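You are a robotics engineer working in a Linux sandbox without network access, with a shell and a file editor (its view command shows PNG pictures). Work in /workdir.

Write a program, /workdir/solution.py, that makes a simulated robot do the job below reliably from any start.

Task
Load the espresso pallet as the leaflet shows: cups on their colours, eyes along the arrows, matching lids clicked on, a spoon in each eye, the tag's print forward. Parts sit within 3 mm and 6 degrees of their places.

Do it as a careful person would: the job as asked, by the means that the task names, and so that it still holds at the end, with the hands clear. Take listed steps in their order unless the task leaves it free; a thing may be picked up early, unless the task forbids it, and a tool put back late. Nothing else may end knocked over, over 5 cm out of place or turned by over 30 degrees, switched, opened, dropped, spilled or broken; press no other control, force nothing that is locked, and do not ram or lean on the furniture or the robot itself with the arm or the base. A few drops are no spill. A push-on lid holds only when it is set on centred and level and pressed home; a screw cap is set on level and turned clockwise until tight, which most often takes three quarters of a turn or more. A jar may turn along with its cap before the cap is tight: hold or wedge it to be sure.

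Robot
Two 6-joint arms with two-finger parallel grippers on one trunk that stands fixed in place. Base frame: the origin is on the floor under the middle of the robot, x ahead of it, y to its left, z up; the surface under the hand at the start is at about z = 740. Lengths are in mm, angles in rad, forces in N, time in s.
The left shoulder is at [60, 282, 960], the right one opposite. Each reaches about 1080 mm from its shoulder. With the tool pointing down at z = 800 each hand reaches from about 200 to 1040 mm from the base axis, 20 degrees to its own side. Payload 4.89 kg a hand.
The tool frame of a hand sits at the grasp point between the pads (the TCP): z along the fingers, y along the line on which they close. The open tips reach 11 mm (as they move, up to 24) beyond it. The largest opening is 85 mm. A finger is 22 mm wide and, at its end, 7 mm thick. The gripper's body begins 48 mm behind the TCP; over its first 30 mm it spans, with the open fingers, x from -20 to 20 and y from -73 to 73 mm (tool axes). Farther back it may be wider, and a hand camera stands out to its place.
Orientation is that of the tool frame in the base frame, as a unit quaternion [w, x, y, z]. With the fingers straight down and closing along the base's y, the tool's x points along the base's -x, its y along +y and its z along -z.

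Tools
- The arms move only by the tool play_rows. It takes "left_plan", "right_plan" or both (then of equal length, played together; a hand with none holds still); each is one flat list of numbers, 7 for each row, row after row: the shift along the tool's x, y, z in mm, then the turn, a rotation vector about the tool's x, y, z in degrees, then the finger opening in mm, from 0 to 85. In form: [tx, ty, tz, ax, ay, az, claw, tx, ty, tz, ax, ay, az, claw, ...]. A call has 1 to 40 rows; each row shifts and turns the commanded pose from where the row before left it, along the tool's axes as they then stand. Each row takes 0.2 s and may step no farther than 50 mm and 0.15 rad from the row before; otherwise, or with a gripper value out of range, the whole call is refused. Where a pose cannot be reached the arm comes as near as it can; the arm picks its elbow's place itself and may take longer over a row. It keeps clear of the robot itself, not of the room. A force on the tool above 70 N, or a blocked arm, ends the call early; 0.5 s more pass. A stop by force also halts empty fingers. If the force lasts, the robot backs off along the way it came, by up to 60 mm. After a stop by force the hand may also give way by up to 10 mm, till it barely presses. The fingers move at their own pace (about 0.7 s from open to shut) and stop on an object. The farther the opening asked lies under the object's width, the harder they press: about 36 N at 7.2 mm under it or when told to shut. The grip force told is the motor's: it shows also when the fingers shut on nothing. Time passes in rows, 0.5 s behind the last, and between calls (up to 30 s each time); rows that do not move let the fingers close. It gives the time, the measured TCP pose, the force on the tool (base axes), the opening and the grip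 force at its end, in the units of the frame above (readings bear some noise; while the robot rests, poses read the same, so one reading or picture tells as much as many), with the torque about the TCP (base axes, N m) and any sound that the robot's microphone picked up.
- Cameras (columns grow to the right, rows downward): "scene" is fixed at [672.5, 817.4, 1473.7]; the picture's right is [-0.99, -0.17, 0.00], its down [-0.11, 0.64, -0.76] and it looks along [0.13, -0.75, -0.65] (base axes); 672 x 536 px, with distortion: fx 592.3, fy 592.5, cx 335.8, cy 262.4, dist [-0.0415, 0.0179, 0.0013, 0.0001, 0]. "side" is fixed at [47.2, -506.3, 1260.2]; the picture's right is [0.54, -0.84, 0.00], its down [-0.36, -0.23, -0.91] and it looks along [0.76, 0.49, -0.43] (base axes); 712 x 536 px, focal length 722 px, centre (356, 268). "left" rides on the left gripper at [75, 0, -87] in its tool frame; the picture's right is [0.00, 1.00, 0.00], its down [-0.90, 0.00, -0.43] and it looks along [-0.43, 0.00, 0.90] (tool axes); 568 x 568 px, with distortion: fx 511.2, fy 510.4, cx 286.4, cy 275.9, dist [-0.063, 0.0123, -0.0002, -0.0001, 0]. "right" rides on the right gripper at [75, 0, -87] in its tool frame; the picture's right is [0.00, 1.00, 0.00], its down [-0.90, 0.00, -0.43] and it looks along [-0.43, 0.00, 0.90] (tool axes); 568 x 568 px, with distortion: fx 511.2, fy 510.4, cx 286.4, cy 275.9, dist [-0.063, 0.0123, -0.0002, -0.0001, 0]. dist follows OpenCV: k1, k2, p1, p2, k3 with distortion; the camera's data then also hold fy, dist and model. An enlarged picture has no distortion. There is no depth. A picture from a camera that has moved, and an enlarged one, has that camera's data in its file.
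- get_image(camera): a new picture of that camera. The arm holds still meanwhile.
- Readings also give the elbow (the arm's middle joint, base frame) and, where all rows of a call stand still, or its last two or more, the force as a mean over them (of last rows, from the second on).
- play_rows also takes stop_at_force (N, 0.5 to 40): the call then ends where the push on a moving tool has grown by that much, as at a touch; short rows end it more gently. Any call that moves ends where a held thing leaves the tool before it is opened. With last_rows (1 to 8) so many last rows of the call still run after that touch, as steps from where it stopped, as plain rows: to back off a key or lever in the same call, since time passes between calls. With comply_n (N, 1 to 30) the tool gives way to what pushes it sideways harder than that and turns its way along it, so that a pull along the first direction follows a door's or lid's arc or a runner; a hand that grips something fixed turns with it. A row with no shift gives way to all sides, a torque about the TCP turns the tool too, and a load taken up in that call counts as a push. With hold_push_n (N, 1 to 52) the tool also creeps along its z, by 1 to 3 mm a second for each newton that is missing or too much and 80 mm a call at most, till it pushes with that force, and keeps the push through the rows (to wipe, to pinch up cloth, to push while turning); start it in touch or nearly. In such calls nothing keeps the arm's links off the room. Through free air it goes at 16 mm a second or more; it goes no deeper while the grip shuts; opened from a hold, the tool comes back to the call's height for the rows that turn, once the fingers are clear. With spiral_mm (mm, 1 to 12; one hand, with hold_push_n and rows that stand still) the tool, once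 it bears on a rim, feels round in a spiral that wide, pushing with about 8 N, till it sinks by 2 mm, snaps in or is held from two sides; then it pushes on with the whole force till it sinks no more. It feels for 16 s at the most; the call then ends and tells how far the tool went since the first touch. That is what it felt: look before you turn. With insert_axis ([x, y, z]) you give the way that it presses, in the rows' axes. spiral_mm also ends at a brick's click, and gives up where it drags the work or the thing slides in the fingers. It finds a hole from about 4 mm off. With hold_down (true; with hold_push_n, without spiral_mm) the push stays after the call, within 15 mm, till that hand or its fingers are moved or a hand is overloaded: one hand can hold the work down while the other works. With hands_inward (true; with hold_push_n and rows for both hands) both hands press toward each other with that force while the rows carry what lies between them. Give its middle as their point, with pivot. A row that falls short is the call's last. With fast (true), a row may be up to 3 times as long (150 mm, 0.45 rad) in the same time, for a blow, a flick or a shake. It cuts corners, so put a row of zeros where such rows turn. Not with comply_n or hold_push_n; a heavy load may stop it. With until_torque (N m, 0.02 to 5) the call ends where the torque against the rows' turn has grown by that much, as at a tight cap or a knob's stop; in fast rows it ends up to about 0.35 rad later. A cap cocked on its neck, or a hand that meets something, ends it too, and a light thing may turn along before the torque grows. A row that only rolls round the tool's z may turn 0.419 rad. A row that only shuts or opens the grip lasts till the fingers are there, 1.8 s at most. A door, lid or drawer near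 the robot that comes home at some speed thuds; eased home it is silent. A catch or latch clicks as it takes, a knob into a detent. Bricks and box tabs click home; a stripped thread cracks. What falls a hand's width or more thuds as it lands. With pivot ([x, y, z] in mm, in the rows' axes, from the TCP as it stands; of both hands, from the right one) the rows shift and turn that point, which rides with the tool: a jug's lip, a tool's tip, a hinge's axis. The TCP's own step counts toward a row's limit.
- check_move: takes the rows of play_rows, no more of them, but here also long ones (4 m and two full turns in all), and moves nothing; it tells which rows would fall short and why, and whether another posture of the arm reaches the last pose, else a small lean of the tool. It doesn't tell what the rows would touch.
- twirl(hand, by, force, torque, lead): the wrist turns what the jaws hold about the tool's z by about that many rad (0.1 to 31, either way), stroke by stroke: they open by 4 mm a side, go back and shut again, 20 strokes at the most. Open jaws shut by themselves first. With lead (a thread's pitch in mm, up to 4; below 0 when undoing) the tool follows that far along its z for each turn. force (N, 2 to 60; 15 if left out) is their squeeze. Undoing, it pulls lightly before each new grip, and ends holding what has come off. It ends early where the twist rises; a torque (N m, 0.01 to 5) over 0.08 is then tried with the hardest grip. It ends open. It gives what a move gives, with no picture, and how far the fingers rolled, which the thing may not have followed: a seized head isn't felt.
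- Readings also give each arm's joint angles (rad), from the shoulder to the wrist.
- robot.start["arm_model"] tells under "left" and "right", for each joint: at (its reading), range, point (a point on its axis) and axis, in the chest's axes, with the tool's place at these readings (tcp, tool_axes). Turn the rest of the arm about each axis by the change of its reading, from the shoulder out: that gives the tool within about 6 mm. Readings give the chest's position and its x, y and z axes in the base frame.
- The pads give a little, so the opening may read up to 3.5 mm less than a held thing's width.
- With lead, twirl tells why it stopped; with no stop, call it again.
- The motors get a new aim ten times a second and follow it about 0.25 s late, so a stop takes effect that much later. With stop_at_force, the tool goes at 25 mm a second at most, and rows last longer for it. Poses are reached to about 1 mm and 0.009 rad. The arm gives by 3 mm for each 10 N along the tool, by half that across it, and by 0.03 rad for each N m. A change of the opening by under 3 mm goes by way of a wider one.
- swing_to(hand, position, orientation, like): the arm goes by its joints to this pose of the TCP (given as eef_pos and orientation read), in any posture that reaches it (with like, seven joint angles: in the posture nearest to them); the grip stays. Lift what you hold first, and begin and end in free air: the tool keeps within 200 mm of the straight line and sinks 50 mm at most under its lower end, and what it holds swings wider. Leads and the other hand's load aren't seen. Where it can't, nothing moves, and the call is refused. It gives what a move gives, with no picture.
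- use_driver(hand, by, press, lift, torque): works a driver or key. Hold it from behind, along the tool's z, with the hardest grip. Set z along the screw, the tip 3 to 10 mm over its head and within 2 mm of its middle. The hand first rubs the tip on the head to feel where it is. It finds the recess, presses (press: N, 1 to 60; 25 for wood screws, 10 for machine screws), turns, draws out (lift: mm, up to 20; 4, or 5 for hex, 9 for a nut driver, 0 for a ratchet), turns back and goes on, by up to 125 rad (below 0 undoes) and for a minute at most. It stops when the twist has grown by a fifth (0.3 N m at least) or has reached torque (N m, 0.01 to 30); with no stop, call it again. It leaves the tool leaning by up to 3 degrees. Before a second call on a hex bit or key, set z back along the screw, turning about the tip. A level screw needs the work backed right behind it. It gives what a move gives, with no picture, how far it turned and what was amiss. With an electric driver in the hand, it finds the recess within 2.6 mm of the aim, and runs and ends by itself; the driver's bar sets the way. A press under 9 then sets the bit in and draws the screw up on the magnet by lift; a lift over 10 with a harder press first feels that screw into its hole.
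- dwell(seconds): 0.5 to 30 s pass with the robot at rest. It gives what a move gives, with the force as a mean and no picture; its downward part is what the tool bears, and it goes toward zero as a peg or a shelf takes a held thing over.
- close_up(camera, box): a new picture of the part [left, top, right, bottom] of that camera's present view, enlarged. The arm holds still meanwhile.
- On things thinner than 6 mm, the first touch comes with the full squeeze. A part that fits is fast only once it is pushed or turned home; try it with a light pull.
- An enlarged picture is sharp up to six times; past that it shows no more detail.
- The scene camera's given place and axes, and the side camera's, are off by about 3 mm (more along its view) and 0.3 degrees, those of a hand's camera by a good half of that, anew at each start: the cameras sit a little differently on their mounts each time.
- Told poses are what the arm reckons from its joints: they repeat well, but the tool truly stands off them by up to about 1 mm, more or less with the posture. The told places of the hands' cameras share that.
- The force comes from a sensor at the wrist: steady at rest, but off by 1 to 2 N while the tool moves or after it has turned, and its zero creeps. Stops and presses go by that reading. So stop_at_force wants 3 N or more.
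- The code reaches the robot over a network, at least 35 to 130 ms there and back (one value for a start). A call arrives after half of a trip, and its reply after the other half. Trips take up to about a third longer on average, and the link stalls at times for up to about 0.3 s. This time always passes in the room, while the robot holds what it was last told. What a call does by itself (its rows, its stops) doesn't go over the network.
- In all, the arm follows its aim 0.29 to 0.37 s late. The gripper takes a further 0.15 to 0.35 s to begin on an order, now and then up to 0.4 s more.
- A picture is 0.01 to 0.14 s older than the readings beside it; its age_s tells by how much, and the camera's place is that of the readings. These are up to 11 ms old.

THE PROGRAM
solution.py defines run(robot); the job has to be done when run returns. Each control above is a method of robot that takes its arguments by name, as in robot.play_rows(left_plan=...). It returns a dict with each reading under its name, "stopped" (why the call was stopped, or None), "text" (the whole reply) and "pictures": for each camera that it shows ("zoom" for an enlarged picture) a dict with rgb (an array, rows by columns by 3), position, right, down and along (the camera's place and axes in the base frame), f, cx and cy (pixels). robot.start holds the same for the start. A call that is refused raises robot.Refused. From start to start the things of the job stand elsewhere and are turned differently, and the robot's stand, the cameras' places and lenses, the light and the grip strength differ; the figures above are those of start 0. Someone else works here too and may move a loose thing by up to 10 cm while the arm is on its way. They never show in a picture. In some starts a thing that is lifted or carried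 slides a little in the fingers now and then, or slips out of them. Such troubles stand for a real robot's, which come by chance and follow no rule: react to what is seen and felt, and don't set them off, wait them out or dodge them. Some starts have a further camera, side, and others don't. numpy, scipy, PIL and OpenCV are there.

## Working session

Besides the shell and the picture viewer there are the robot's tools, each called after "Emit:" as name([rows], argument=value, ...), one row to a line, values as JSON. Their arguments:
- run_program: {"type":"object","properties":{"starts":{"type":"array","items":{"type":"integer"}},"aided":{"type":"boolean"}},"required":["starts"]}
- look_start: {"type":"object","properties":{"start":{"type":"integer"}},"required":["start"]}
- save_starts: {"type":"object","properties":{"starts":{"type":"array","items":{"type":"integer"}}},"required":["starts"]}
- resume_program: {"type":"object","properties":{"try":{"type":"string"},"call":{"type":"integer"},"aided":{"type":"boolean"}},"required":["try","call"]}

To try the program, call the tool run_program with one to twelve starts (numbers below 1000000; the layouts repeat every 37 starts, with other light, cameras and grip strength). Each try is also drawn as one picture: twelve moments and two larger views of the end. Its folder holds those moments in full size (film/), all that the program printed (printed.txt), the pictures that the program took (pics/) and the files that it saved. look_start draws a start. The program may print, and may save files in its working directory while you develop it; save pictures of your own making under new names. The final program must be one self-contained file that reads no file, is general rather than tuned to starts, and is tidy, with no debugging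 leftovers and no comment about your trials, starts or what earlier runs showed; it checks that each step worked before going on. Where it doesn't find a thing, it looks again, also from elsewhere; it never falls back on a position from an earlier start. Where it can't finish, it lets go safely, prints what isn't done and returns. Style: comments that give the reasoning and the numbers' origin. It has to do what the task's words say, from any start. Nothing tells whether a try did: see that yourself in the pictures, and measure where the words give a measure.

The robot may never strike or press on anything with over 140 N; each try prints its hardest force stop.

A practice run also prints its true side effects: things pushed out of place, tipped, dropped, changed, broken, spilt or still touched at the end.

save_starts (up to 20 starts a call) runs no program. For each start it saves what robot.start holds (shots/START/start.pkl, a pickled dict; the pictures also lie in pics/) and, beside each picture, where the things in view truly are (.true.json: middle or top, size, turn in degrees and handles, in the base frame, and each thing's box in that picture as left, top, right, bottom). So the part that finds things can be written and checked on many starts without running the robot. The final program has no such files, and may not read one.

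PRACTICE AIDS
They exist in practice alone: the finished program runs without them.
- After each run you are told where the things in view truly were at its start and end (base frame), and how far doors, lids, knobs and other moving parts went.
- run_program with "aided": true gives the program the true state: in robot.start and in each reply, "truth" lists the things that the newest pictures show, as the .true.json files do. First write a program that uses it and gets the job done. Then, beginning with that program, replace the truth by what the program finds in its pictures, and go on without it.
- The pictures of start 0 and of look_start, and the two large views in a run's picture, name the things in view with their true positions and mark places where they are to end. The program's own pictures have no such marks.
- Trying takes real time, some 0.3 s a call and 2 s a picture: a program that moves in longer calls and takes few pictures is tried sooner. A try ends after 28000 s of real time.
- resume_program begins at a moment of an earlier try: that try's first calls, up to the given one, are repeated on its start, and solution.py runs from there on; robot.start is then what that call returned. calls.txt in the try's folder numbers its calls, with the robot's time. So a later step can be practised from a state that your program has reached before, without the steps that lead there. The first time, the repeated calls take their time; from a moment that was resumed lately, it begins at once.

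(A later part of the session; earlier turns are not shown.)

```bash
cd /workdir && cat dev/p1_geometry.py dev/p2_vision.py
```

```text
"""Load the espresso pallet in the leaflet's order.

Back cups, their lids, front cups, their lids, four spoons, the tag.

Every part is found by fitting its outline to the hand cameras' pictures. A small planner then
picks the arm and the grip that suit both ends of the move; where none does (a toppled cup, a
part at the end of the reach) the part is set down on the way and taken again. After every move
the part is looked at, and whatever is not in its place is simply moved again.

Lengths are in mm and poses are 4 x 4 matrices. The sizes of parts, board and gripper were
measured by triangulation in enlarged pictures, those of the arms come from arm_model.
"""
import collections
import contextlib
import functools

import cv2
import numpy as np
from scipy.spatial.transform import Rotation

X, Y, Z = np.eye(3)
ALL_ROUND = range(0, 360, 15)


# ---------------------------------------------------------------- poses and solids

def turn(axis, degrees):
    """The pose that turns about an axis through the origin."""
    return pose(rotation=Rotation.from_rotvec(np.radians(degrees) * unit(axis)).as_matrix())


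def pose(position=(0, 0, 0), rotation=None):
    result = np.eye(4)
    result[:3, 3] = position
    if rotation is not None:
        result[:3, :3] = rotation
    return result


def shift(x, y, z):
    return pose((x, y, z))


def inv(frame):
    return np.linalg.inv(frame)


def apply(frame, points):
    return np.asarray(points, float) @ frame[:3, :3].T + frame[:3, 3]


def length(vectors):
    return np.linalg.norm(vectors, axis=-1)


def unit(vectors):
    vectors = np.asarray(vectors, float)
    return vectors / np.maximum(length(vectors), 1e-9)[..., None]


def angle(a, b):
    return np.degrees(np.arccos(np.clip(unit(a) @ unit(b), -1, 1)))


def rotation_vector(frame):
    return Rotation.from_matrix(frame[:3, :3]).as_rotvec()


def heading(frame):
    return np.degrees(np.arctan2(frame[1, 0], frame[0, 0]))


def tilt(frame):
    return angle(frame[:3, 2], Z)


def aligned(frame, direction, about=(0, 0, 0)):
    """The frame turned the shortest way, about its own point, till its z has this direction."""
    axis = np.cross(frame[:3, 2], direction)
    centre = pose(apply(frame, about))
    axis = axis if length(axis) > 1e-9 else frame[:3, 0]
    return centre @ turn(axis, angle(frame[:3, 2], direction)) @ inv(centre) @ frame


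def blend(a, b, share):
    step = Rotation.from_rotvec(share * rotation_vector(inv(a) @ b)).as_matrix()
    return pose(a[:3, 3] + share * (b[:3, 3] - a[:3, 3]), a[:3, :3] @ step)


def circle(radius, z, count=48):
    a = np.arange(count) * 2 * np.pi / count
    return np.stack([radius * np.cos(a), radius * np.sin(a), np.full(count, float(z))], 1)


def grid(xs, ys, zs):
    return np.stack(np.meshgrid(xs, ys, zs, indexing="ij"), -1).reshape(-1, 3).astype(float)


class Solid:
    """A box (x, y and z ranges) or, with radii, a cone about z; frame places it."""

    def __init__(self, x, y, z, radii=None, frame=None):
        self.low, self.high = np.array([x, y, z], float).T
        self.radii = radii
        self.frame = np.eye(4) if frame is None else frame
        self.back = inv(self.frame)
        self.centre = apply(self.frame, (self.low + self.high) / 2)
        self.reach = length(self.high - self.low) / 2

    def at(self, frame):
        return Solid(*zip(self.low, self.high), self.radii, frame @ self.frame)

    def radius(self, z):
        share = (z - self.low[2]) / (self.high[2] - self.low[2])
        return self.radii[0] + share * (self.radii[1] - self.radii[0])

    def distance(self, points):
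        """Signed distance of each point from the surface."""
        p = apply(self.back, points)
        out = np.maximum(self.low - p, p - self.high)
        if self.radii:
            wall = self.radius(np.clip(p[..., 2], self.low[2], self.high[2]))
            out = np.stack([np.hypot(p[..., 0], p[..., 1]) - wall, out[..., 2]], -1)
        return length(np.maximum(out, 0)) + np.minimum(out.max(-1), 0)

    def hides(self, points, eye, skin=0.35):
        """Which points lie behind it; the skin keeps a solid from hiding its own edges."""
        p = apply(self.back, points)
        way = apply(self.back, eye) - p
        way[np.abs(way) < 1e-9] = 1e-9
        a, b = (self.low + skin - p) / way, (self.high - skin - p) / way
        first = np.maximum(np.minimum(a, b).max(1), 0)
        last = np.minimum(np.maximum(a, b).min(1), 1)
        hit = first < last
        if self.radii:
            nearest = -(p[:, :2] * way[:, :2]).sum(1) / (way[:, :2] ** 2).sum(1)
            times = np.stack([first, last, np.minimum(np.maximum(nearest, first), last)])
            q = p + times[..., None] * way
            hit &= (np.hypot(q[..., 0], q[..., 1]) < self.radius(q[..., 2]) - skin).any(0)
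        return hit

    def corners(self):
        if self.radii:
            points = np.vstack([circle(self.radii[0], self.low[2], 24),
                                circle(self.radii[1], self.high[2], 24)])
        else:
            points = grid(*zip(self.low, self.high))
        return apply(self.frame, points)


class Ball:
    def __init__(self, x, y, z, radius):
        self.centre, self.reach = np.array([x, y, z]), radius

    def distance(self, points):
        return length(points - self.centre) - self.reach


def cone(z, radii, frame=None):
    r = max(radii)
    return Solid((-r, r), (-r, r), z, radii, frame)


def slab(half_x, half_y, z, frame=None):
    return Solid((-half_x, half_x), (-half_y, half_y), z, None, frame)


# ---------------------------------------------------------------- the parts and the bench

# Cup: origin in the middle of its foot, x toward the eye.
CUP_HEIGHT, CUP_FOOT, CUP_RIM, CUP_WALL = 62.0, 18.85, 26.8, 1.5
BAND = (42.0, 50.0)
EYE_SLOT, EYE_TOP = 38.2, 50.0
CUP_BODY = cone((0, CUP_HEIGHT), (CUP_FOOT, CUP_RIM))
EYE = Solid((32.3, 44), (-8.6, 8.6), (42, EYE_TOP))
EYE_NECK = Solid((24, 32.3), (-6.1, 6.1), (42, EYE_TOP))
# Lid: origin in the middle of its lower edge, which sits 54 mm up the cup once it is home.
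LID_RADIUS, LID_SKIRT, LID_DOT, LID_SEAT = 29.9, 10.5, 13.8, 54.0
LID_BODY = cone((0, LID_SKIRT), (LID_RADIUS, LID_RADIUS))
LID_CROWN = cone((LID_SKIRT, 14), (26.4, 25.4))
# Spoon: origin at the handle's end, the bowl bulging toward -y. It hangs by its bowl, 44 mm up.
SPOON_HANDLE, SPOON_BOWL = slab(3, 1, (0, 44)), slab(9.5, 2.6, (44, 70))
SPOON_HANG = 44.0
# The leaflet's view from above shows every bowl with its hollow toward its cup.
SPOON_SEAT = shift(EYE_SLOT, 0, EYE_TOP - SPOON_HANG) @ turn(Z, 90)
# Tag: origin in the middle of its lower edge, the print toward -x.
TAG = slab(1.5, 25, (0, 36))
SHAPES = {"cup": [CUP_BODY, EYE, EYE_NECK], "lid": [LID_BODY, LID_CROWN],
          "spoon": [SPOON_HANDLE, SPOON_BOWL], "tag": [TAG]}
MIDDLES = {"cup": (0, 0, 31), "lid": (0, 0, 7), "spoon": (0, 0, 35), "tag": (0, 0, 18)}
# What turns a part on its head and leaves its outline much as it was.
UPTURN = {kind: shift(0, 0, height) @ turn(X, 180)
          for kind, height in (("cup", CUP_HEIGHT), ("lid", LID_SKIRT), ("tag", TAG.high[2]))}

# Pallet: origin in the middle of the plate's top, x toward the back. Arrows point outward.
RINGS = {"blue": (56, 45), "orange": (56, -45), "red": (-34, 45), "yellow": (-34, -45)}
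RING_RADII, RING_HEIGHT = (27.85, 26.55), 13.2
RING = cone((0, RING_HEIGHT), RING_RADII)
SLOT_PLACE = shift(-95, 0, 0)
SLOT = slab(6.5, 30, (0, 9.8), SLOT_PLACE)
PLATE = slab(105, 100, (-20, 0))
PALLET = [PLATE, SLOT] + [RING.at(shift(x, y, 0)) for x, y in RINGS.values()]
# The board with its holders and the table, in the pallet's frame: all are built together.
BOARD_TOP, TABLE_TOP = -20.0, -28.0
BOARD = Solid((-155, 125), (-335, 335), (TABLE_TOP, BOARD_TOP))
TABLE = Solid((-231, 560), (-700, 700), (TABLE_TOP - 40, TABLE_TOP))
SPOON_PLACES = [shift(-100, y, BOARD_TOP + 4) for y in (-130, -180, -230, -280)]
SPOON_HOLDER = slab(8.6, 5.8, (-4, SPOON_HANG))
SPOON_HOLDERS = [SPOON_HOLDER.at(place) for place in SPOON_PLACES]
TAG_PLACE = shift(-115, 220, BOARD_TOP)
TAG_HOLDER = slab(6.5, 30, (0, 9.6), TAG_PLACE)
# The bench stands in a corner: wall and door frame to its right, shelves over its back.
ROOM = [Solid((-1500, 590), (-900, -665), (-800, 1500)), Solid((215, 590), (-700, 700), (605, 1500))]
PLATE_HEIGHT = 740 - TABLE_TOP
# Leaflet: origin in the middle of its lower edge; it leans back, 420 wide and 297 long.
LEAFLET_LEAN = shift(0, 0, 5) @ turn(Y, 27)
LEAFLET = Solid((0, 120), (-212, 212), (-5, 300), None, LEAFLET_LEAN)

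# Hues in degrees; they move by about 4 degrees with the light.
HUES = {"red": 3, "orange": 22, "yellow": 46, "blue": 212, "green": 106}


def ring_place(colour):
    """Where this colour's cup belongs on the pallet, with its eye along the arrow."""
    x, y = RINGS[colour]
    return shift(x, y, 0) @ turn(Z, 90 * np.sign(y))


# ---------------------------------------------------------------- the hand

DOWN = pose(rotation=np.diag([-1.0, 1.0, -1.0]))
# The hand camera in the tool frame: columns are the picture's right, its down and its view.
CAMERA = shift(75, 0, -88) @ turn(Y, -25.46) @ turn(Z, 90)


def tip_depth(opening):
    """How far the tips reach beyond the TCP: they ride on 57 mm links, 24 mm out when shut."""
    return np.sqrt(57.15 ** 2 - (opening / 2 - 5.4) ** 2) - 32.6


def finger_solids(opening):
    """Pad, finger and knuckle of both sides, in the tool frame."""
    tip, w = tip_depth(opening), opening / 2
    side = [Solid((-11, 11), (w, w + 7), (tip - 37.5, tip)),
            Solid((-9, 9), (w + 7, w + 14.5), (tip - 38, tip - 8.5)),
            Solid((-17, 17), (w, w + 33), (tip - 56, tip - 39))]
    return side + [solid.at(turn(Z, 180)) for solid in side]


# ---------------------------------------------------------------- pictures

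def tint(rgb, colour):
    """How strongly pixels bear this colour: their saturation, faded out at other hues."""
    hsv = cv2.cvtColor(np.ascontiguousarray(rgb, np.float32), cv2.COLOR_RGB2HSV)
    off = np.abs((hsv[..., 0] - HUES[colour] + 180) % 360 - 180)
    # Red, orange and yellow lie only 20 degrees apart; blue and green have room.
    width = 30 if colour in ("blue", "green") else 13
    gate = np.clip((width - off) / (0.4 * width), 0, 1)
    return hsv[..., 1] * gate * hsv[..., 2] / (hsv[..., 2] + 0.04)


class View:
    """A picture without distortion and its camera; mount corrects a hand camera's told place."""

    def __init__(self, picture, opening=None, mount=None):
        self.f, self.centre = picture["f"], np.array([picture["cx"], picture["cy"]])
        image = np.asarray(picture["rgb"], np.float32) / 255
        self.size = np.array(image.shape[1::-1])
        if "dist" in picture:
            lens = np.array([[self.f, 0, self.centre[0]],
                             [0, picture.get("fy", self.f), self.centre[1]], [0, 0, 1]])
            ideal = lens.copy()
            ideal[1, 1] = self.f
            maps = cv2.initUndistortRectifyMap(lens, np.array(picture["dist"], float), None,
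                                               ideal, image.shape[1::-1], cv2.CV_32FC1)
            image = cv2.remap(image, *maps, cv2.INTER_CUBIC, borderMode=cv2.BORDER_REPLICATE)
        self.image = cv2.GaussianBlur(np.clip(image, 0, 1), (0, 0), 0.8)
        axes = np.stack([picture[name] for name in ("right", "down", "along")], 1)
        self.told = pose(picture["position"], Rotation.from_matrix(axes).as_matrix())
        self.camera = self.told if mount is None else self.told @ mount
        self.eye = self.camera[:3, 3]
        self.tool = self.told @ inv(CAMERA)
        self.fingers = [] if opening is None else [
            solid.at(self.tool) for solid in finger_solids(opening)]
        self.tints = {}

    def local(self, points):
        return (np.asarray(points, float) - self.eye) @ self.camera[:3, :3]

    def project(self, points):
        p = self.local(points)
        return self.f * p[..., :2] / np.maximum(p[..., 2:], 1) + self.centre

    def on_level(self, pixels, z):
        """The points at this height that these pixels show."""
        xy = (np.asarray(pixels, float) - self.centre) / self.f
        ray = np.concatenate([xy, np.ones_like(xy[..., :1])], -1) @ self.camera[:3, :3].T
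        return self.eye + ray * ((z - self.eye[2]) / np.minimum(ray[..., 2:], -1e-3))

    def scale(self, point):
        """Pixels to the millimetre at a point."""
        return self.f / max(self.local(point)[2], 1)

    def shows(self, points, others=(), border=3, skin=0.35):
        points = np.atleast_2d(points)
        pixels = self.project(points)
        seen = ((pixels > border) & (pixels < self.size - border)).all(1)
        for solid in self.fingers:
            seen &= ~solid.hides(points, self.eye, -0.8)
        for solid in others:
            seen &= ~solid.hides(points, self.eye, skin)
        return seen

    def sample(self, pixels):
        pixels = np.ascontiguousarray(pixels, np.float32)
        return cv2.remap(self.image, pixels, None, cv2.INTER_LINEAR,
                         borderMode=cv2.BORDER_REPLICATE)

    def colours(self, points):
        return self.sample(self.project(points)[None])[0]

    def tint(self, colour):
        if colour not in self.tints:
            self.tints[colour] = tint(self.image, colour)
        return self.tints[colour]

    def cover(self, solids):
        """The mask of what these solids cover."""
        mask = np.zeros(self.image.shape[:2], np.uint8)
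        for solid in solids:
            paint(mask, self.project(solid.corners()), 1)
        return mask


def paint(canvas, pixels, value):
    """Fill the hull of these pixels."""
    points = np.round(np.clip(pixels, -3000, 3000) * 16).astype(np.int32)
    cv2.fillConvexPoly(canvas, cv2.convexHull(points), value, shift=4)


# ---------------------------------------------------------------- outlines

# An outline is a list of (points, tangents, outward directions, contrast) in a part's frame.
# The contrast says what lies on the inner side: a colour, "dark", "bright" or "any".

def line_edge(a, b, outward, contrast, spacing=2.5):
    a, b = np.array(a, float), np.array(b, float)
    count = max(2, int(length(b - a) / spacing))
    points = a + ((np.arange(count) + 0.7) / (count + 0.4))[:, None] * (b - a)
    return points, np.tile(unit(b - a), (count, 1)), np.tile(outward, (count, 1)), contrast


def trimmed(edge, keep):
    return *(values[keep] for values in edge[:3]), edge[3]


def polygon_edges(corners, contrast, spacing=2.5):
    corners = np.array(corners, float)
    return [line_edge(a, b, unit((a + b) / 2 - corners.mean(0)), contrast, spacing)
            for a, b in zip(corners, np.roll(corners, 1, 0))]


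def rectangle_edges(half_x, half_y, centre):
    corners = np.multiply([(1, 1, 0), (1, -1, 0), (-1, -1, 0), (-1, 1, 0)], (half_x, half_y, 0))
    return polygon_edges(corners + centre, "any", 1.5)


def circle_edge(radius, z, radial, axial, contrast, keep=slice(None), count=48, centre=(0, 0, 0)):
    out = circle(1, 0, count)
    return trimmed((circle(radius, z, count) + centre, np.cross(Z, out),
                    radial * out + axial * Z, contrast), keep)


def box_edges(box, eye, contrast, spacing=2.5, creases=True):
    """A box's edges against the background and, with creases, those between its faces."""
    eye, ends, edges = apply(box.back, eye), (box.low, box.high), []
    for along in range(3):
        i, j = (along + 1) % 3, (along + 2) % 3
        for si, sj in ((0, 0), (0, 1), (1, 0), (1, 1)):
            a, outward = box.low.copy(), np.zeros(3)
            a[i], a[j], outward[i], outward[j] = ends[si][i], ends[sj][j], 2 * si - 1, 2 * sj - 1
            facing = ((eye - a) * outward > 0).sum()
            if facing == 1 or (facing == 2 and creases):
                b = a.copy()
                b[along] = box.high[along]
                edges.append(line_edge(*apply(box.frame, [a, b]), box.frame[:3, :3] @ outward,
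                                       contrast if facing == 1 else "any", spacing))
    return edges


def wall_facing(body, eye, count=48):
    """Where round a cone its wall faces the eye."""
    slope = (body.radii[1] - body.radii[0]) / (body.high[2] - body.low[2])
    normals = circle(1, -slope, count)
    return ((eye - circle(body.radii[0], body.low[2], count)) * normals).sum(1) > 0


def cone_edges(body, eye, colour, spans):
    """A cone's contour: the arcs of both ends, and its two flanks over these heights."""
    wall = wall_facing(body, eye)
    low, high = body.low[2], body.high[2]
    edges = [circle_edge(body.radii[0], low, 1, -1, colour, wall != (eye[2] < low)),
             circle_edge(body.radii[1], high, 1, 1, colour, wall != (eye[2] > high))]
    share = body.radius(eye[2]) / max(np.hypot(eye[0], eye[1]), 1e-6)
    if abs(share) < 1:
        for side in (-1, 1):
            a = np.arctan2(eye[1], eye[0]) + side * np.arccos(share)
            out = np.array([np.cos(a), np.sin(a), 0])
            edges += [line_edge(*(out * body.radius(z) + z * Z for z in span), out, colour, 3.5)
                      for span in spans]
    return edges


def cup_outline(colour):
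    def outline(eye):
        wall = wall_facing(CUP_BODY, eye)
        edges = cone_edges(CUP_BODY, eye, colour, [(1, BAND[0] - 2), (BAND[1] + 2, 61)])
        for z, way in zip(BAND, (1, -1)):
            # The band stands 0.9 mm proud, so that corner shows which is the farther from the eye.
            proud = 0.9 if (eye[2] - z) * way > 0 else 0.1
            edges.append(circle_edge(CUP_BODY.radius(z) + proud, z, 0.13 * way, way, colour, wall))
        if eye[2] > CUP_HEIGHT + 10:
            edges.append(circle_edge(CUP_RIM - CUP_WALL, CUP_HEIGHT, -1, 0, colour))
        return edges
    return outline


def eye_outline(eye):
    edges = box_edges(EYE, eye, "any", 2) + box_edges(EYE_NECK, eye, "any", 2)
    # Drop the seam between neck and block, and the neck's root in the band.
    edges = [trimmed(edge, (np.abs(edge[0][:, 1]) > 6) | (edge[0][:, 0] > 33)) for edge in edges]
    if eye[2] > EYE_TOP + 10:
        edges += rectangle_edges(2.7, 4.6, (EYE_SLOT, 0, EYE_TOP))
    return edges


def lid_outline(colour):
    def outline(eye):
        edges = cone_edges(LID_BODY, eye, colour, [(1, LID_SKIRT - 1)])
        if eye[2] > LID_DOT:
            edges.append(circle_edge(2.2, LID_DOT, -1, 0, colour, count=16))
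        return edges
    return outline


def lid_creases(eye):
    """The steps in a lid's top. Walls are darker than flats, since the light comes from above."""
    slope = (circle(1, 0) @ eye - 25) / max(eye[2], 1) * (eye[2] > LID_DOT)
    return [circle_edge(radius, z, 1, 0, contrast, side * slope > 0.15)
            for side, radius, z, contrast in (
                (1, LID_RADIUS, LID_SKIRT, "bright"), (1, 26.1, 11.9, "dark"),
                (1, 25.35, 14.6, "bright"), (-1, 23.55, 14.55, "dark"), (-1, 22.85, 13.4, "bright"))]


def spoon_outline(eye):
    """The handle's edges, and the contour of the bowl: half an ellipsoid, cut off at its root."""
    rim = circle(1, 0, 32)[:, (0, 2, 1)] * (9.3, 0, 15)
    bowl = np.vstack([rim * size + (0, y, 55) for size, y in (
        (1, 2.5), (1, 1.4), (0.85, -0.3), (0.6, -1.6), (0.3, -2.3))])
    bowl[:, 2] = np.maximum(bowl[:, 2], 44.5)
    way = unit(bowl.mean(0) - eye)
    across = np.linalg.svd(way[None])[2][1:]
    flat = (bowl - eye) @ across.T / ((bowl - eye) @ way)[:, None]
    ring = bowl[cv2.convexHull(np.float32(1000 * flat), returnPoints=False)[:, 0]]
    middles = (ring + np.roll(ring, 1, 0)) / 2
    contour = middles, unit(ring - middles), unit(middles - bowl.mean(0)), "any"
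    # Seen along the spoon, the bowl hides the handle's last third.
    shown = 30 if way[2] < -0.6 else 43
    return [trimmed(contour, middles[:, 2] > 44.6)] + [
        trimmed(edge, edge[0][:, 2] < shown)
        for edge in box_edges(SPOON_HANDLE, eye, "any", 1.5, creases=False)]


def holder_outline(eye):
    return box_edges(SPOON_HOLDER, eye, "any", 1.5) + rectangle_edges(4.55, 2.8, (0, 0, SPOON_HANG))


def tag_outline(eye):
    """The black face that the eye sees. The narrow faces catch the light and count as outside."""
    corners = grid([1.5 * np.sign(eye[0])], [-25.15, 25.15], [0.7, 36])
    return polygon_edges(corners[[0, 1, 3, 2]], "dark", 2)


def pallet_outline(eye):
    edges = box_edges(SLOT, eye, "green", 2.5, creases=False)
    for colour, (x, y) in RINGS.items():
        side = np.sign(y)
        edges += polygon_edges([(x - 13, y + 31 * side, 0.3), (x + 13, y + 31 * side, 0.3),
                                (x, y + 52 * side, 0.3)], colour, 4)
        wall = wall_facing(RING, eye - (x, y, 0), 32)
        edges += [circle_edge(RING_RADII[0], 0, 1, -1, "green", wall, 32, (x, y, 0)),
                  circle_edge(RING_RADII[1], RING_HEIGHT, 1, 1, "green", ~wall, 32, (x, y, 0))]
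    return edges


def leaflet_outline(eye):
    corners = [(0, -210, 0), (0, 210, 0), (0, 210, 297), (0, -210, 297)]
    return polygon_edges(apply(LEAFLET_LEAN, corners), "bright", 15)


def tips_outline(eye):
    """The corners of the open fingertips."""
    tip, w, edges = tip_depth(85), 85 / 2, []
    for s in (-1, 1):
        edges += [line_edge((10, s * (w + 1.2), tip - 1.5), (10, s * (w + 6.5), tip - 1.5),
                            (1, 0, 1), "dark", 0.5),
                  line_edge((6, s * (w + 0.7), tip), (-6, s * (w + 0.7), tip),
                            (0, -s, 1), "dark", 1),
                  line_edge((11, s * (w + 7.3), tip - 4), (11, s * (w + 7.3), tip - 13),
                            (1, s, 0), "dark", 1)]
    return edges


def part_outline(part, frame):
    if part.kind == "tag" and abs(frame[2, 0]) > 0.75:
        # A face that is turned up mirrors the light, and may be no darker than the board.
        return lambda eye: box_edges(TAG, eye, "any", 2, creases=False)
    return {"cup": cup_outline(part.colour), "lid": lid_outline(part.colour),
            "spoon": spoon_outline, "tag": tag_outline}[part.kind]


# ---------------------------------------------------------------- fitting outlines

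def visible_edges(view, outline, frame, own, others):
    """The outline's points that the view shows, with tangents, outward ways and contrasts."""
    eye = apply(inv(frame), view.eye)
    edges = outline(eye)
    points, tangents, outward = (np.vstack([edge[k] for edge in edges]) for k in range(3))
    contrasts = np.concatenate([[edge[3]] * len(edge[0]) for edge in edges])
    seen = view.shows(apply(frame, points), others)
    for solid in own:
        seen &= ~solid.hides(points, eye)
    return points[seen], tangents[seen], outward[seen], contrasts[seen]


def match_edges(view, frame, edges, reach):
    """Search across each edge point, reach pixels either way: normals, offsets and strengths."""
    points, tangents, outward, contrasts = edges
    pixels = view.project(apply(frame, points))
    along = unit(view.project(apply(frame, points + 0.2 * tangents)) - pixels)
    normals = along[:, ::-1] * (1, -1)
    out = view.project(apply(frame, points + 0.2 * outward)) - pixels
    normals *= np.where((normals * out).sum(1) < 0, -1, 1)[:, None]
    half = int(np.ceil(reach)) + 2
    line = pixels[:, None] + np.arange(-half, half + 1)[:, None] * normals[:, None]
    rgb = sum(view.sample(line + k * along[:, None]) for k in (-1.5, 0, 1.5)) / 3
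    # Square roots even out light and shade.
    root = np.sqrt(rgb + 0.01)
    step = root[:, :-2] - root[:, 2:]
    strength = length(step)
    for contrast in set(contrasts) - {"any"}:
        k = contrasts == contrast
        if contrast in HUES:
            share = tint(rgb[k], contrast)
            drop = np.maximum(share[:, :-2] - share[:, 2:], 0)
            strength[k] = np.sqrt(strength[k] * drop) * 0.5
        else:
            strength[k] = np.maximum(step[k].sum(-1) * (0.58 if contrast == "bright" else -0.58), 0)
    offsets = np.arange(2 - half, half - 1)
    left, middle, right = strength[:, :-2], strength[:, 1:-1], strength[:, 2:]
    peaks = np.minimum(middle, 0.15) * (middle >= left) * (middle >= right)
    best = np.argmax(peaks / (1 + 2 * (offsets / reach) ** 2), 1)
    rows = np.arange(len(best))
    # Grain alone gives steps of about 0.015.
    weights = np.clip((peaks[rows, best] - 0.018) / 0.025, 0, 1)
    # Roots and tints pull a blurred edge to its darker side, so the plain values place it.
    plain = length(rgb[:, :-2] - rgb[:, 2:])
    best = np.clip(best + np.argmax([plain[rows, best + k] for k in range(3)], 0) - 1,
                   0, len(offsets) - 1)
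    a, b, c = (plain[rows, best + k] for k in range(3))
    fine = np.clip(0.5 * (a - c) / np.minimum(a - 2 * b + c, -1e-6), -0.6, 0.6)
    return normals, offsets[best] + fine, weights


def fit(view, outline, start, doubt, reach, middle=(0, 0, 0), own=(), others=(), axes=None,
        detail=None):
    """Move a pose till its outline lies on the picture's edges, first searching reach mm.

    doubt holds how far the pose may be off, in mm along and degrees about the axes (the base's,
    if none are given); zero locks a motion. detail is a further outline whose edges lie too close
    together for any but the last rounds. Gives the pose, the share of the outline's points that
    were found, and how many were in view.
    """
    axes = np.eye(3) if axes is None else axes[:3, :3]
    doubt = np.maximum(np.array(doubt, float), 1e-3) * np.repeat([1, np.pi / 180], 3)
    frame, total = start, np.zeros(6)
    first = np.clip(reach * view.scale(apply(start, middle)), 2.5, 60)
    for round_, reach in enumerate([*np.geomspace(first, 2.5, 7), 2.5, 2.5]):
        edges = visible_edges(view, outline, frame, own, others)
        count = len(edges[0])
        if count < 4:
            return start, 0.0, 0
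        if detail and round_ > 5:
            more = visible_edges(view, detail, frame, (), others)
            edges = [np.concatenate(pair) for pair in zip(edges, more)]
        normals, offsets, strengths = match_edges(view, frame, edges, reach)
        centre, points = apply(frame, middle), apply(frame, edges[0])
        p = view.local(points)
        pull = np.column_stack([normals, -(normals * p[:, :2]).sum(1) / p[:, 2]])
        pull = (view.f / p[:, 2:] * pull) @ view.camera[:3, :3].T
        slopes = np.hstack([pull @ axes, np.cross(points - centre, pull) @ axes])
        step, spread = np.zeros(6), max(reach / 4, 0.8)
        for loose in (3, 1.5, 1, 1):
            weights = strengths / (1 + ((offsets - slopes @ step) / (loose * spread)) ** 2) ** 2
            weighted = slopes.T * weights / spread ** 2
            step = np.linalg.solve(weighted @ slopes + np.diag(doubt ** -2),
                                   weighted @ offsets - total / doubt ** 2)
        total += step
        spin = Rotation.from_rotvec(axes @ step[3:]).as_matrix()
        frame = pose(centre + axes @ step[:3], spin) @ pose(-centre) @ frame
    return frame, float(np.mean((strengths * (np.abs(offsets) < 1.8))[:count])), count


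def support(view, outline, frame, own=(), others=(), reach=2.5):
    """Share and number of the outline's visible points that lie on edges just as it stands."""
    edges = visible_edges(view, outline, frame, own, others)
    if len(edges[0]) < 4:
        return 0.0, 0
    _, offsets, strengths = match_edges(view, frame, edges, reach)
    return float(np.mean(strengths * (np.abs(offsets) < 0.75 * reach))), len(offsets)
```

```bash
cd /workdir && cat dev/p3_bench.py && sed -n 1,230p dev/p4_finding.py
```

```text
# ---------------------------------------------------------------- what is known of the bench

class Part:
    """A cup, lid, spoon or the tag. Its colour is that of the cup which it belongs to."""

    def __init__(self, kind, colour=None, frame=None):
        self.kind, self.colour, self.frame = kind, colour, frame
        self.eye_seen = self.pressed = self.clicked = False
        self.tries = 0
        # Where it was lost, where the fingers last shut on nothing, and, for a fallen spoon or
        # tag, from where it was last seen.
        self.last = self.missed = self.seen_from = None

    def __str__(self):
        return f"{self.colour} {self.kind}" if self.colour else self.kind

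    def solids(self, frame=None):
        frame = self.frame if frame is None else frame
        return [] if frame is None else [solid.at(frame) for solid in SHAPES[self.kind]]

    def middle(self):
        return apply(self.frame, MIDDLES[self.kind])

    def lose(self):
        self.last, self.frame = self.middle(), None
        self.pressed = self.clicked = False


@functools.lru_cache(None)
def skin(kind, spacing=7.0):
    return np.vstack([surface_points(solid, spacing) for solid in SHAPES[kind]])


# No hand can turn a part right over. A cup is laid on its side first, resting on its eye. A lid is
# let go at 56 degrees and falls on its skirt, since its balance is at about 72. Both are let go
# as high up as it takes to keep the leaning hand's fingers and camera off the board.
HALFWAY = {"cup": [(turn(Y, 83) @ turn(Z, roll), 6) for roll in (68, -68)],
           "lid": [(turn(Y, 56) @ turn(Z, roll), 24) for roll in (0, 45, 90, 135)]}


class Bench:
    """The pallet, the leaflet and the parts. A part's frame is None while it is lost or held."""

    def __init__(self, pallet):
        self.pallet, self.leaflet = pallet, None
        # The sides and tool poses that were tried since a part was last put down.
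        self.tried = []
        self.floors = [solid.at(pallet) for solid in (TABLE, BOARD, PLATE)]
        self.fittings = [solid.at(pallet) for solid in PALLET[1:] + SPOON_HOLDERS + [TAG_HOLDER]]
        self.room = [solid.at(pallet) for solid in ROOM]
        self.cups = {colour: Part("cup", colour) for colour in RINGS}
        self.lids = {colour: Part("lid", colour) for colour in RINGS}
        # The holders stand to the right, so the nearest two serve the cups on the left.
        self.spoons = [Part("spoon", colour, pallet @ place)
                       for colour, place in zip(("blue", "red", "orange", "yellow"), SPOON_PLACES)]
        self.tag = Part("tag", None, pallet @ TAG_PLACE)
        self.parts = [*self.cups.values(), *self.lids.values(), *self.spoons, self.tag]

    def loose_solids(self, *without):
        return [solid for part in self.parts if part not in without for solid in part.solids()]

    def stand(self):
        return [] if self.leaflet is None else [LEAFLET.at(self.leaflet)]

    def obstacles(self, *without):
        return self.fittings + self.room + self.stand() + self.loose_solids(*without)

    def level(self, points):
        """The height of the table, board or plate under each point; beside them, the table's."""
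        p = apply(inv(self.pallet), points)[..., :2]
        top = np.full(p.shape[:-1], TABLE_TOP)
        for solid in (BOARD, PLATE):
            top[((p > solid.low[:2]) & (p < solid.high[:2])).all(-1)] = solid.high[2]
        return top + self.pallet[2, 3]

    def gap_below(self, kind, frame):
        points = apply(frame, skin(kind))
        return (points[:, 2] - self.level(points)).min()

    def set_down(self, kind, frame, way=-Z):
        """The pose moved along a way till the part just touches what lies below."""
        for _ in range(2):
            frame = pose(way / -way[2] * self.gap_below(kind, frame)) @ frame
        return frame

    def goals(self, part):
        """The poses in which a part is where the leaflet shows it."""
        if part.kind == "cup":
            return [self.pallet @ ring_place(part.colour)]
        if part.kind == "tag":
            return [self.pallet @ SLOT_PLACE]
        cup = self.cups[part.colour].frame
        if part.kind == "spoon":
            return [cup @ SPOON_SEAT]
        return [cup @ shift(0, 0, LID_SEAT) @ turn(Z, yaw) for yaw in ALL_ROUND]

    def misfit(self, part):
        """How far a part is from its place, in mm and degrees. Lids and spoons have no wrong turn."""
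        if part.frame is None or (part.colour and self.cups[part.colour].frame is None):
            return np.inf, np.inf
        off = inv(self.goals(part)[0]) @ part.frame
        middle = np.array(MIDDLES[part.kind])
        return (length(apply(off, middle) - middle),
                tilt(off) if part.kind in ("lid", "spoon") else np.degrees(length(rotation_vector(off))))

    def wariness(self, side, tools):
        """The cost of tool poses that have failed more than once, so that plans turn to others."""
        repeats = sum((length(tools[..., :3, 3] - tool[:3, 3]) < 15)
                      & ((tools[..., :3, :3] * tool[:3, :3]).sum((-1, -2)) > 2.9)
                      for whose, tool in self.tried if whose == side)
        return 2.5 * np.maximum(repeats - 1, 0)

    def way_round(self, start, end):
        """Points that lead from one side of the pallet to the other in front of it."""
        a, b = apply(inv(self.pallet), [start, end])
        if min(a[1], b[1]) > 20 or max(a[1], b[1]) < -20 or abs(b[1]) < 20:
            return []
        points = [(-138, 140 * np.sign(a[1]), 0)] * int(a[0] > -120 and abs(a[1]) > 50)
        return apply(self.pallet, points + [(-138, 180 * np.sign(b[1]), 0)])

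    def way_out(self, part):
        """The shortest shift that draws a part out from under the plate, which stands on feet."""
        points = apply(inv(self.pallet) @ part.frame, skin(part.kind))
        under = points[(PLATE.distance(points) < 3) & (points[:, 2] < -10)]
        steps = [way * (np.abs(way) @ PLATE.high + 5 - (under @ way).min())
                 for way in (X, -X, Y, -Y) if len(under)]
        return self.pallet[:3, :3] @ min(steps, key=length, default=np.zeros(3))

    def free_spots(self, part):
        """Up to three level spots on each side of the pallet with room for a cup and the hand."""
        solids, spots = self.obstacles(part) + self.floors[2:], []
        for side in (1, -1):
            points = apply(self.pallet, grid(np.arange(-105, 76, 15),
                                             side * np.arange(160, 450, 15), [0]))
            points[:, 2] = self.level(points)
            even = (self.level(points[:, None] + circle(48, 0, 8)) == points[:, 2:]).all(1)
            room = np.min([solid.distance(points + 10 * Z) for solid in solids], 0) * even
            # Beyond 75 mm more room is of no use, and nearer the middle both arms reach.
            worth = np.minimum(room, 75) - 0.04 * length((points - self.pallet[:3, 3] + 100 * X))
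            worth[room < 52] = -np.inf
            for _ in range(3):
                if np.isfinite(worth.max()):
                    spots.append(points[worth.argmax()])
                    worth[length(points - spots[-1]) < 65] = -np.inf
        return spots

    def stops(self, part, frame):
        """The poses in which a part that now has this one may be set down to be gripped anew."""
        if part.kind in ("spoon", "tag"):
            places = [self.pallet @ place
                      for place in (SPOON_PLACES if part.kind == "spoon" else [TAG_PLACE])]
            taken = [other.frame[:3, 3] for other in self.spoons
                     if other is not part and other.frame is not None]
            return [place @ turn(Z, yaw) for place in places for yaw in (0, 180)
                    if all(length(place[:3, 3] - point) > 10 for point in taken)]
        attitudes = [(np.eye(4), 0)]
        if tilt(frame) > 40:
            attitudes.append((pose(rotation=frame[:3, :3]), 0))
        if tilt(frame) > (110 if part.kind == "cup" else 40):
            attitudes += HALFWAY[part.kind]
        centred = inv(pose(MIDDLES[part.kind]))
        return [shift(0, 0, height)
                @ self.set_down(part.kind, pose(spot) @ turn(Z, yaw) @ attitude @ centred)
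                for spot in self.free_spots(part) for attitude, height in attitudes
                for yaw in range(0, 360, 30)]

# ---------------------------------------------------------------- finding things

def camera_mount(picture):
    """How well a hand camera's picture shows the open fingertips, and how it sits by that."""
    view = View(picture)
    # Rounded corners put the outline this far from the tips as a true camera sees them.
    bias = shift(-0.9, 0.1, 0.3)
    # A camera may be 5 mm off its told place; from that far, a fit catches on the pads' edges.
    starts = [view.told @ pose(step) @ inv(CAMERA) @ bias
              for step in grid([0], [0, -3, 3], [0, -5, 5])]
    found, share, _ = max((fit(view, tips_outline, start, [5, 5, 5, 0, 0, 0], 5)
                           for start in starts), key=lambda result: result[1])
    return share, inv(CAMERA) @ bias @ inv(found) @ view.told


def marked(view, colour):
    """1 where a pixel bears the colour, 0 where not. Warm light tints the table up to 0.2."""
    return np.clip((view.tint(colour) - 0.22) / 0.2, 0, 1)


def find_pallet(view):
    """Look for the four green rings and the slot in a plan of the table, then fit the outline."""
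    step, xs, ys = 2, np.arange(450, 1200, 2), np.arange(-450, 450, 2)
    points = grid(xs, ys, [PLATE_HEIGHT + RING_HEIGHT / 2])
    pixels = view.project(points).reshape(len(xs), len(ys), 2).astype(np.float32)
    plan = cv2.remap(marked(view, "green"), pixels, None, cv2.INTER_LINEAR)
    span = np.arange(-120, 121, step)
    best = 0.35, None
    for yaw in range(-30, 31, 3):
        p = apply(turn(Z, -yaw), grid(span, span, [5]))
        green = SLOT.distance(p) < 0
        for centre in RINGS.values():
            green |= np.abs(length(p[:, :2] - centre) - RING_RADII[1] + 2) < 4
        # All of the pattern green scores 1; green beside it, as of a cloth, counts against.
        pattern = green / green.sum() - 2 * ~green / (~green).sum()
        scores = cv2.matchTemplate(plan, np.float32(pattern).reshape(len(span), -1), cv2.TM_CCORR)
        i, j = np.unravel_index(scores.argmax(), scores.shape)
        if scores[i, j] > best[0]:
            best = scores[i, j], shift(xs[i] + 120, ys[j] + 120, PLATE_HEIGHT) @ turn(Z, yaw)
    if best[1] is None:
        return None
    found, share, count = fit(view, pallet_outline, best[1], [6, 6, 0, 0, 0, 3], 7, own=PALLET)
    return found if share > 0.5 and count > 100 else None


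def find_leaflet(view, bench):
    """Try places for the stand behind the board and fit the white sheet's outline from there."""
    def brightness_step(frame):
        points, _, outward, _ = visible_edges(view, leaflet_outline, frame, (), ())
        inner, outer = (view.colours(apply(frame, points + d * outward)).min(1) for d in (-8, 8))
        return np.minimum(np.log((inner + 0.02) / (outer + 0.02)), 0.4).sum()

    places = [bench.pallet @ shift(x, y, TABLE_TOP) @ turn(Z, yaw) for x in range(140, 330, 12)
              for y in range(-120, 121, 12) for yaw in range(-16, 17, 4)]
    fits = [fit(view, leaflet_outline, place, [15, 15, 0, 0, 0, 4], 16)
            for place in sorted(places, key=brightness_step)[-3:]]
    found, share, _ = max(fits, key=lambda result: result[1] * result[2])
    return found if share > 0.45 else None


def grown(mask, pixels):
    size = 2 * int(round(pixels)) + 1
    return cv2.dilate(mask, cv2.getStructuringElement(cv2.MORPH_ELLIPSE, (size, size)))


def silhouette(view, kind, frame, corner, size):
    """Where in a window a cup or lid shows its colour, and where there should be none of it."""
    def filled(*points):
        canvas = np.zeros(size, np.uint8)
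        paint(canvas, view.project(apply(frame, np.vstack(points))) - corner, 1)
        return canvas

    body = either = filled(SHAPES[kind][0].corners())
    weights = body
    if kind == "cup":
        low, high = (circle(CUP_BODY.radius(z), z, 24) for z in BAND)
        foot, rim = circle(CUP_FOOT, 0, 24), circle(CUP_RIM, CUP_HEIGHT, 24)
        eye = apply(inv(frame), view.eye) - CUP_HEIGHT * Z
        if eye[2] > 0:
            # The inside is grey. Seen from within 40 degrees of the axis the glossy wall pales
            # as well, and little but the thin rim keeps its colour.
            inside = filled(circle(CUP_RIM - CUP_WALL, CUP_HEIGHT, 24))
            either = (body & ~filled(low, rim) | filled(high, rim)) & ~inside
            weights = np.maximum(either * np.clip((angle(eye, Z) - 22) / 18, 0, 1),
                                 filled(rim) & ~inside)
        else:
            weights = either = body & ~filled(foot, high) | filled(foot, low)
    # Blur spreads colour by a pixel or two, and the pose is only a guess.
    scale = view.scale(frame[:3, 3])
    blank = grown(body, 2 + 7 * scale) & ~grown(either, 1.5 + 1.2 * scale)
    return weights.astype(np.float32), blank.astype(np.float32)


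def window(image, centre, half):
    move = np.float32([[1, 0, half - centre[0]], [0, 1, half - centre[1]]])
    return cv2.warpAffine(image, move, (2 * half + 1,) * 2)


def best_spot(view, scores, frame, middle):
    """The best of the scores for shifts in the picture, and the pose moved on its level by that."""
    row, column = np.unravel_index(scores.argmax(), scores.shape)
    pixel = view.project(middle) + (column, row) - len(scores) // 2
    return scores[row, column], pose(view.on_level(pixel, middle[2]) - middle) @ frame


def best_overlap(view, part, frame, hidden, play):
    """How well the colour's pixels fill a pose's silhouette, and the pose moved to the best spot.

    The silhouette may move by play pixels. A full match scores 1; colour beside it counts against.
    """
    middle = apply(frame, MIDDLES[part.kind])
    half = int(min(50 * view.scale(middle), 250))
    centre = np.round(view.project(middle))
    colour, blank = silhouette(view, part.kind, frame, centre - half, (2 * half + 1,) * 2)
    seen = window(1 - hidden, centre, half + play)
    found = window(marked(view, part.colour), centre, half + play) * seen
    scores = ((cv2.matchTemplate(grown(found, view.scale(middle)), colour, cv2.TM_CCORR)
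               - 2 * cv2.matchTemplate(found, blank, cv2.TM_CCORR))
              / (0.7 * cv2.matchTemplate(seen, colour, cv2.TM_CCORR) + 0.3 * colour.sum() + 1))
    return best_spot(view, scores, frame, middle)


# A cup stands either way up, lies on its wall (which slopes by 7 degrees) or leans on its eye.
ATTITUDES = {"cup": [[np.eye(4)], [turn(X, 180)]]
             + [[turn(Z, yaw) @ turn(Y, lean) @ turn(Z, roll) for yaw in ALL_ROUND]
                for lean, roll in ((83, 180), (57, 0))],
             "lid": [[np.eye(4)]]}


def refit(view, part, frame, doubt, reach, others=(), axes=None):
    """Fit a part's outline: its pose, and the share of the outline that was found."""
    own = SHAPES[part.kind][:None if part.eye_seen else 1]
    # The lid's creases are about 1 mm apart and blur into one below 2 pixels to the millimetre.
    detail = lid_creases if part.kind == "lid" and view.scale(frame[:3, 3]) > 2 else None
    found, share, count = fit(view, part_outline(part, frame), frame, doubt, reach,
                              MIDDLES[part.kind], own, others, axes, detail)
    if part.kind in ("cup", "lid"):
        # The outline is round, so any turn about the part's own axis is no more than drift.
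        found = pose(found[:3, 3], aligned(frame, found[:3, 2])[:3, :3])
    return found, share * min(count / (25 if part.kind == "spoon" else 40), 1)


def settle(view, bench, part, frame, others):
    """Fit a cup or lid. Unless it sits on some other thing, what lies below gives its height."""
    if bench.gap_below(part.kind, frame) > 5:
        return refit(view, part, frame, [2, 2, 1.5, 3, 3, 3], 4, others)
    middle = MIDDLES[part.kind]
    frame, _ = refit(view, part, frame, [8, 8, 4, 8, 8, 8], 6, others)
    way = unit(apply(frame, middle) - view.eye)
    leaning = frame
    for _ in range(2):
        leaning, share = refit(view, part, bench.set_down(part.kind, leaning, way),
                               [4, 4, 0.5, 4, 4, 4], 2, others)
    leaning = bench.set_down(part.kind, leaning, way)
    lean = min(tilt(leaning), 180 - tilt(leaning))
    if lean > 20:
        return leaning, share
    level = bench.set_down(part.kind, aligned(frame, np.sign(frame[2, 2]) * Z, middle), way)
    level, level_share = refit(view, part, level, [4, 4, 0, 0, 0, 0], 3, others)
    # A slight lean needs an edge to lean on; elsewhere only a clearly better fit speaks for it.
    foot = apply(leaning, circle(SHAPES[part.kind][0].radii[0] + 2, 0, 16))
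    handicap = -0.03 if np.ptp(bench.level(foot)) > 0 else 0.12
    if lean > 4 and share > level_share + handicap:
        return leaning, share
    return level, level_share


def sureness(view, part, frame, share, others):
    """From 0 to 1: how well both the outline and the colour bear out a pose."""
    hidden = view.cover(view.fingers + [solid for solid in others if length(
        solid.centre - view.eye) < length(apply(frame, MIDDLES[part.kind]) - view.eye)])
    return share * max(best_overlap(view, part, frame, hidden.astype(np.float32), 1)[0], 0)


def explain(view, bench, part, point, play):
    """The pose near a point that best explains the colour there, and how sure it is."""
    others = bench.fittings + bench.loose_solids(part)
    hidden = view.cover(view.fingers).astype(np.float32)
    way, best = unit(point - view.eye), (0.0, None)
    for family in ATTITUDES[part.kind]:
        frames = [bench.set_down(part.kind, pose(point) @ attitude @ inv(pose(MIDDLES[part.kind])),
                                 way) for attitude in family]
        score, frame = max((best_overlap(view, part, frame, hidden, play) for frame in frames),
                           key=lambda match: match[0])
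        if score > 0.35:
            frame = bench.set_down(part.kind, frame, way)
            frame, share = settle(view, bench, part, frame, others)
            best = max(best, (sureness(view, part, frame, share, others), frame),
                       key=lambda find: find[0])
    return best


def spot(view, bench, colour):
    """Search a picture for this colour's cup and lid: a list of (sureness, part, pose)."""
    seen = (marked(view, colour) * (1 - view.cover(view.fingers)) > 0.5).astype(np.uint8)
    level = bench.pallet[2, 3]
    # Growing the patches joins a cup's two halves across its 8 mm band.
    count, labels = cv2.connectedComponents(
        grown(seen, min(5 * view.scale(view.on_level(view.centre, level)), 25)))
    finds = []
    for label in range(1, count):
        pixels = np.argwhere((labels == label) & (seen > 0))[:, ::-1]
        point = view.on_level(pixels.mean(0), level)
        scale = view.scale(point)
        extent = np.ptp(pixels, axis=0).max()
        # An arrow, 26 mm long, is too small for a part; and the leaflet only shows parts.
        if (extent < 32 * scale or bench.floors[0].distance(point) > 80
                or any(solid.hides(point[None], view.eye)[0] for solid in bench.stand())):
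            continue
        play = int(max(extent / 2, 30 * scale))
        rivals = [(part, *explain(view, bench, part, point, play))
                  for part in (bench.cups[colour], bench.lids[colour])]
        part, sure, frame = max(rivals, key=lambda rival: rival[1])
        if sure > 0:
            # Half a lid may pass for a cup, and a place that proved empty gives way to others.
            whole = view.shows(apply(frame, MIDDLES[part.kind]), border=20 * scale)[0]
            refuted = part.missed is not None and length(frame[:3, 3] - part.missed) < 20
            finds.append((sure * (1 if whole and not refuted else 0.7), part, frame))
    return finds


def turn_to_eye(view, frame, others, yaws=range(0, 360, 3)):
    """Turn a cup about its axis till its eye lies on the picture's edges; tell if it was seen.

    Missing edges count against a turn, so an eye that shows nowhere is taken to be hidden.
    """
    own, reach = SHAPES["cup"], max(1.6 * view.scale(frame[:3, 3]), 2.5)
    evidence = []
    for yaw in yaws:
```

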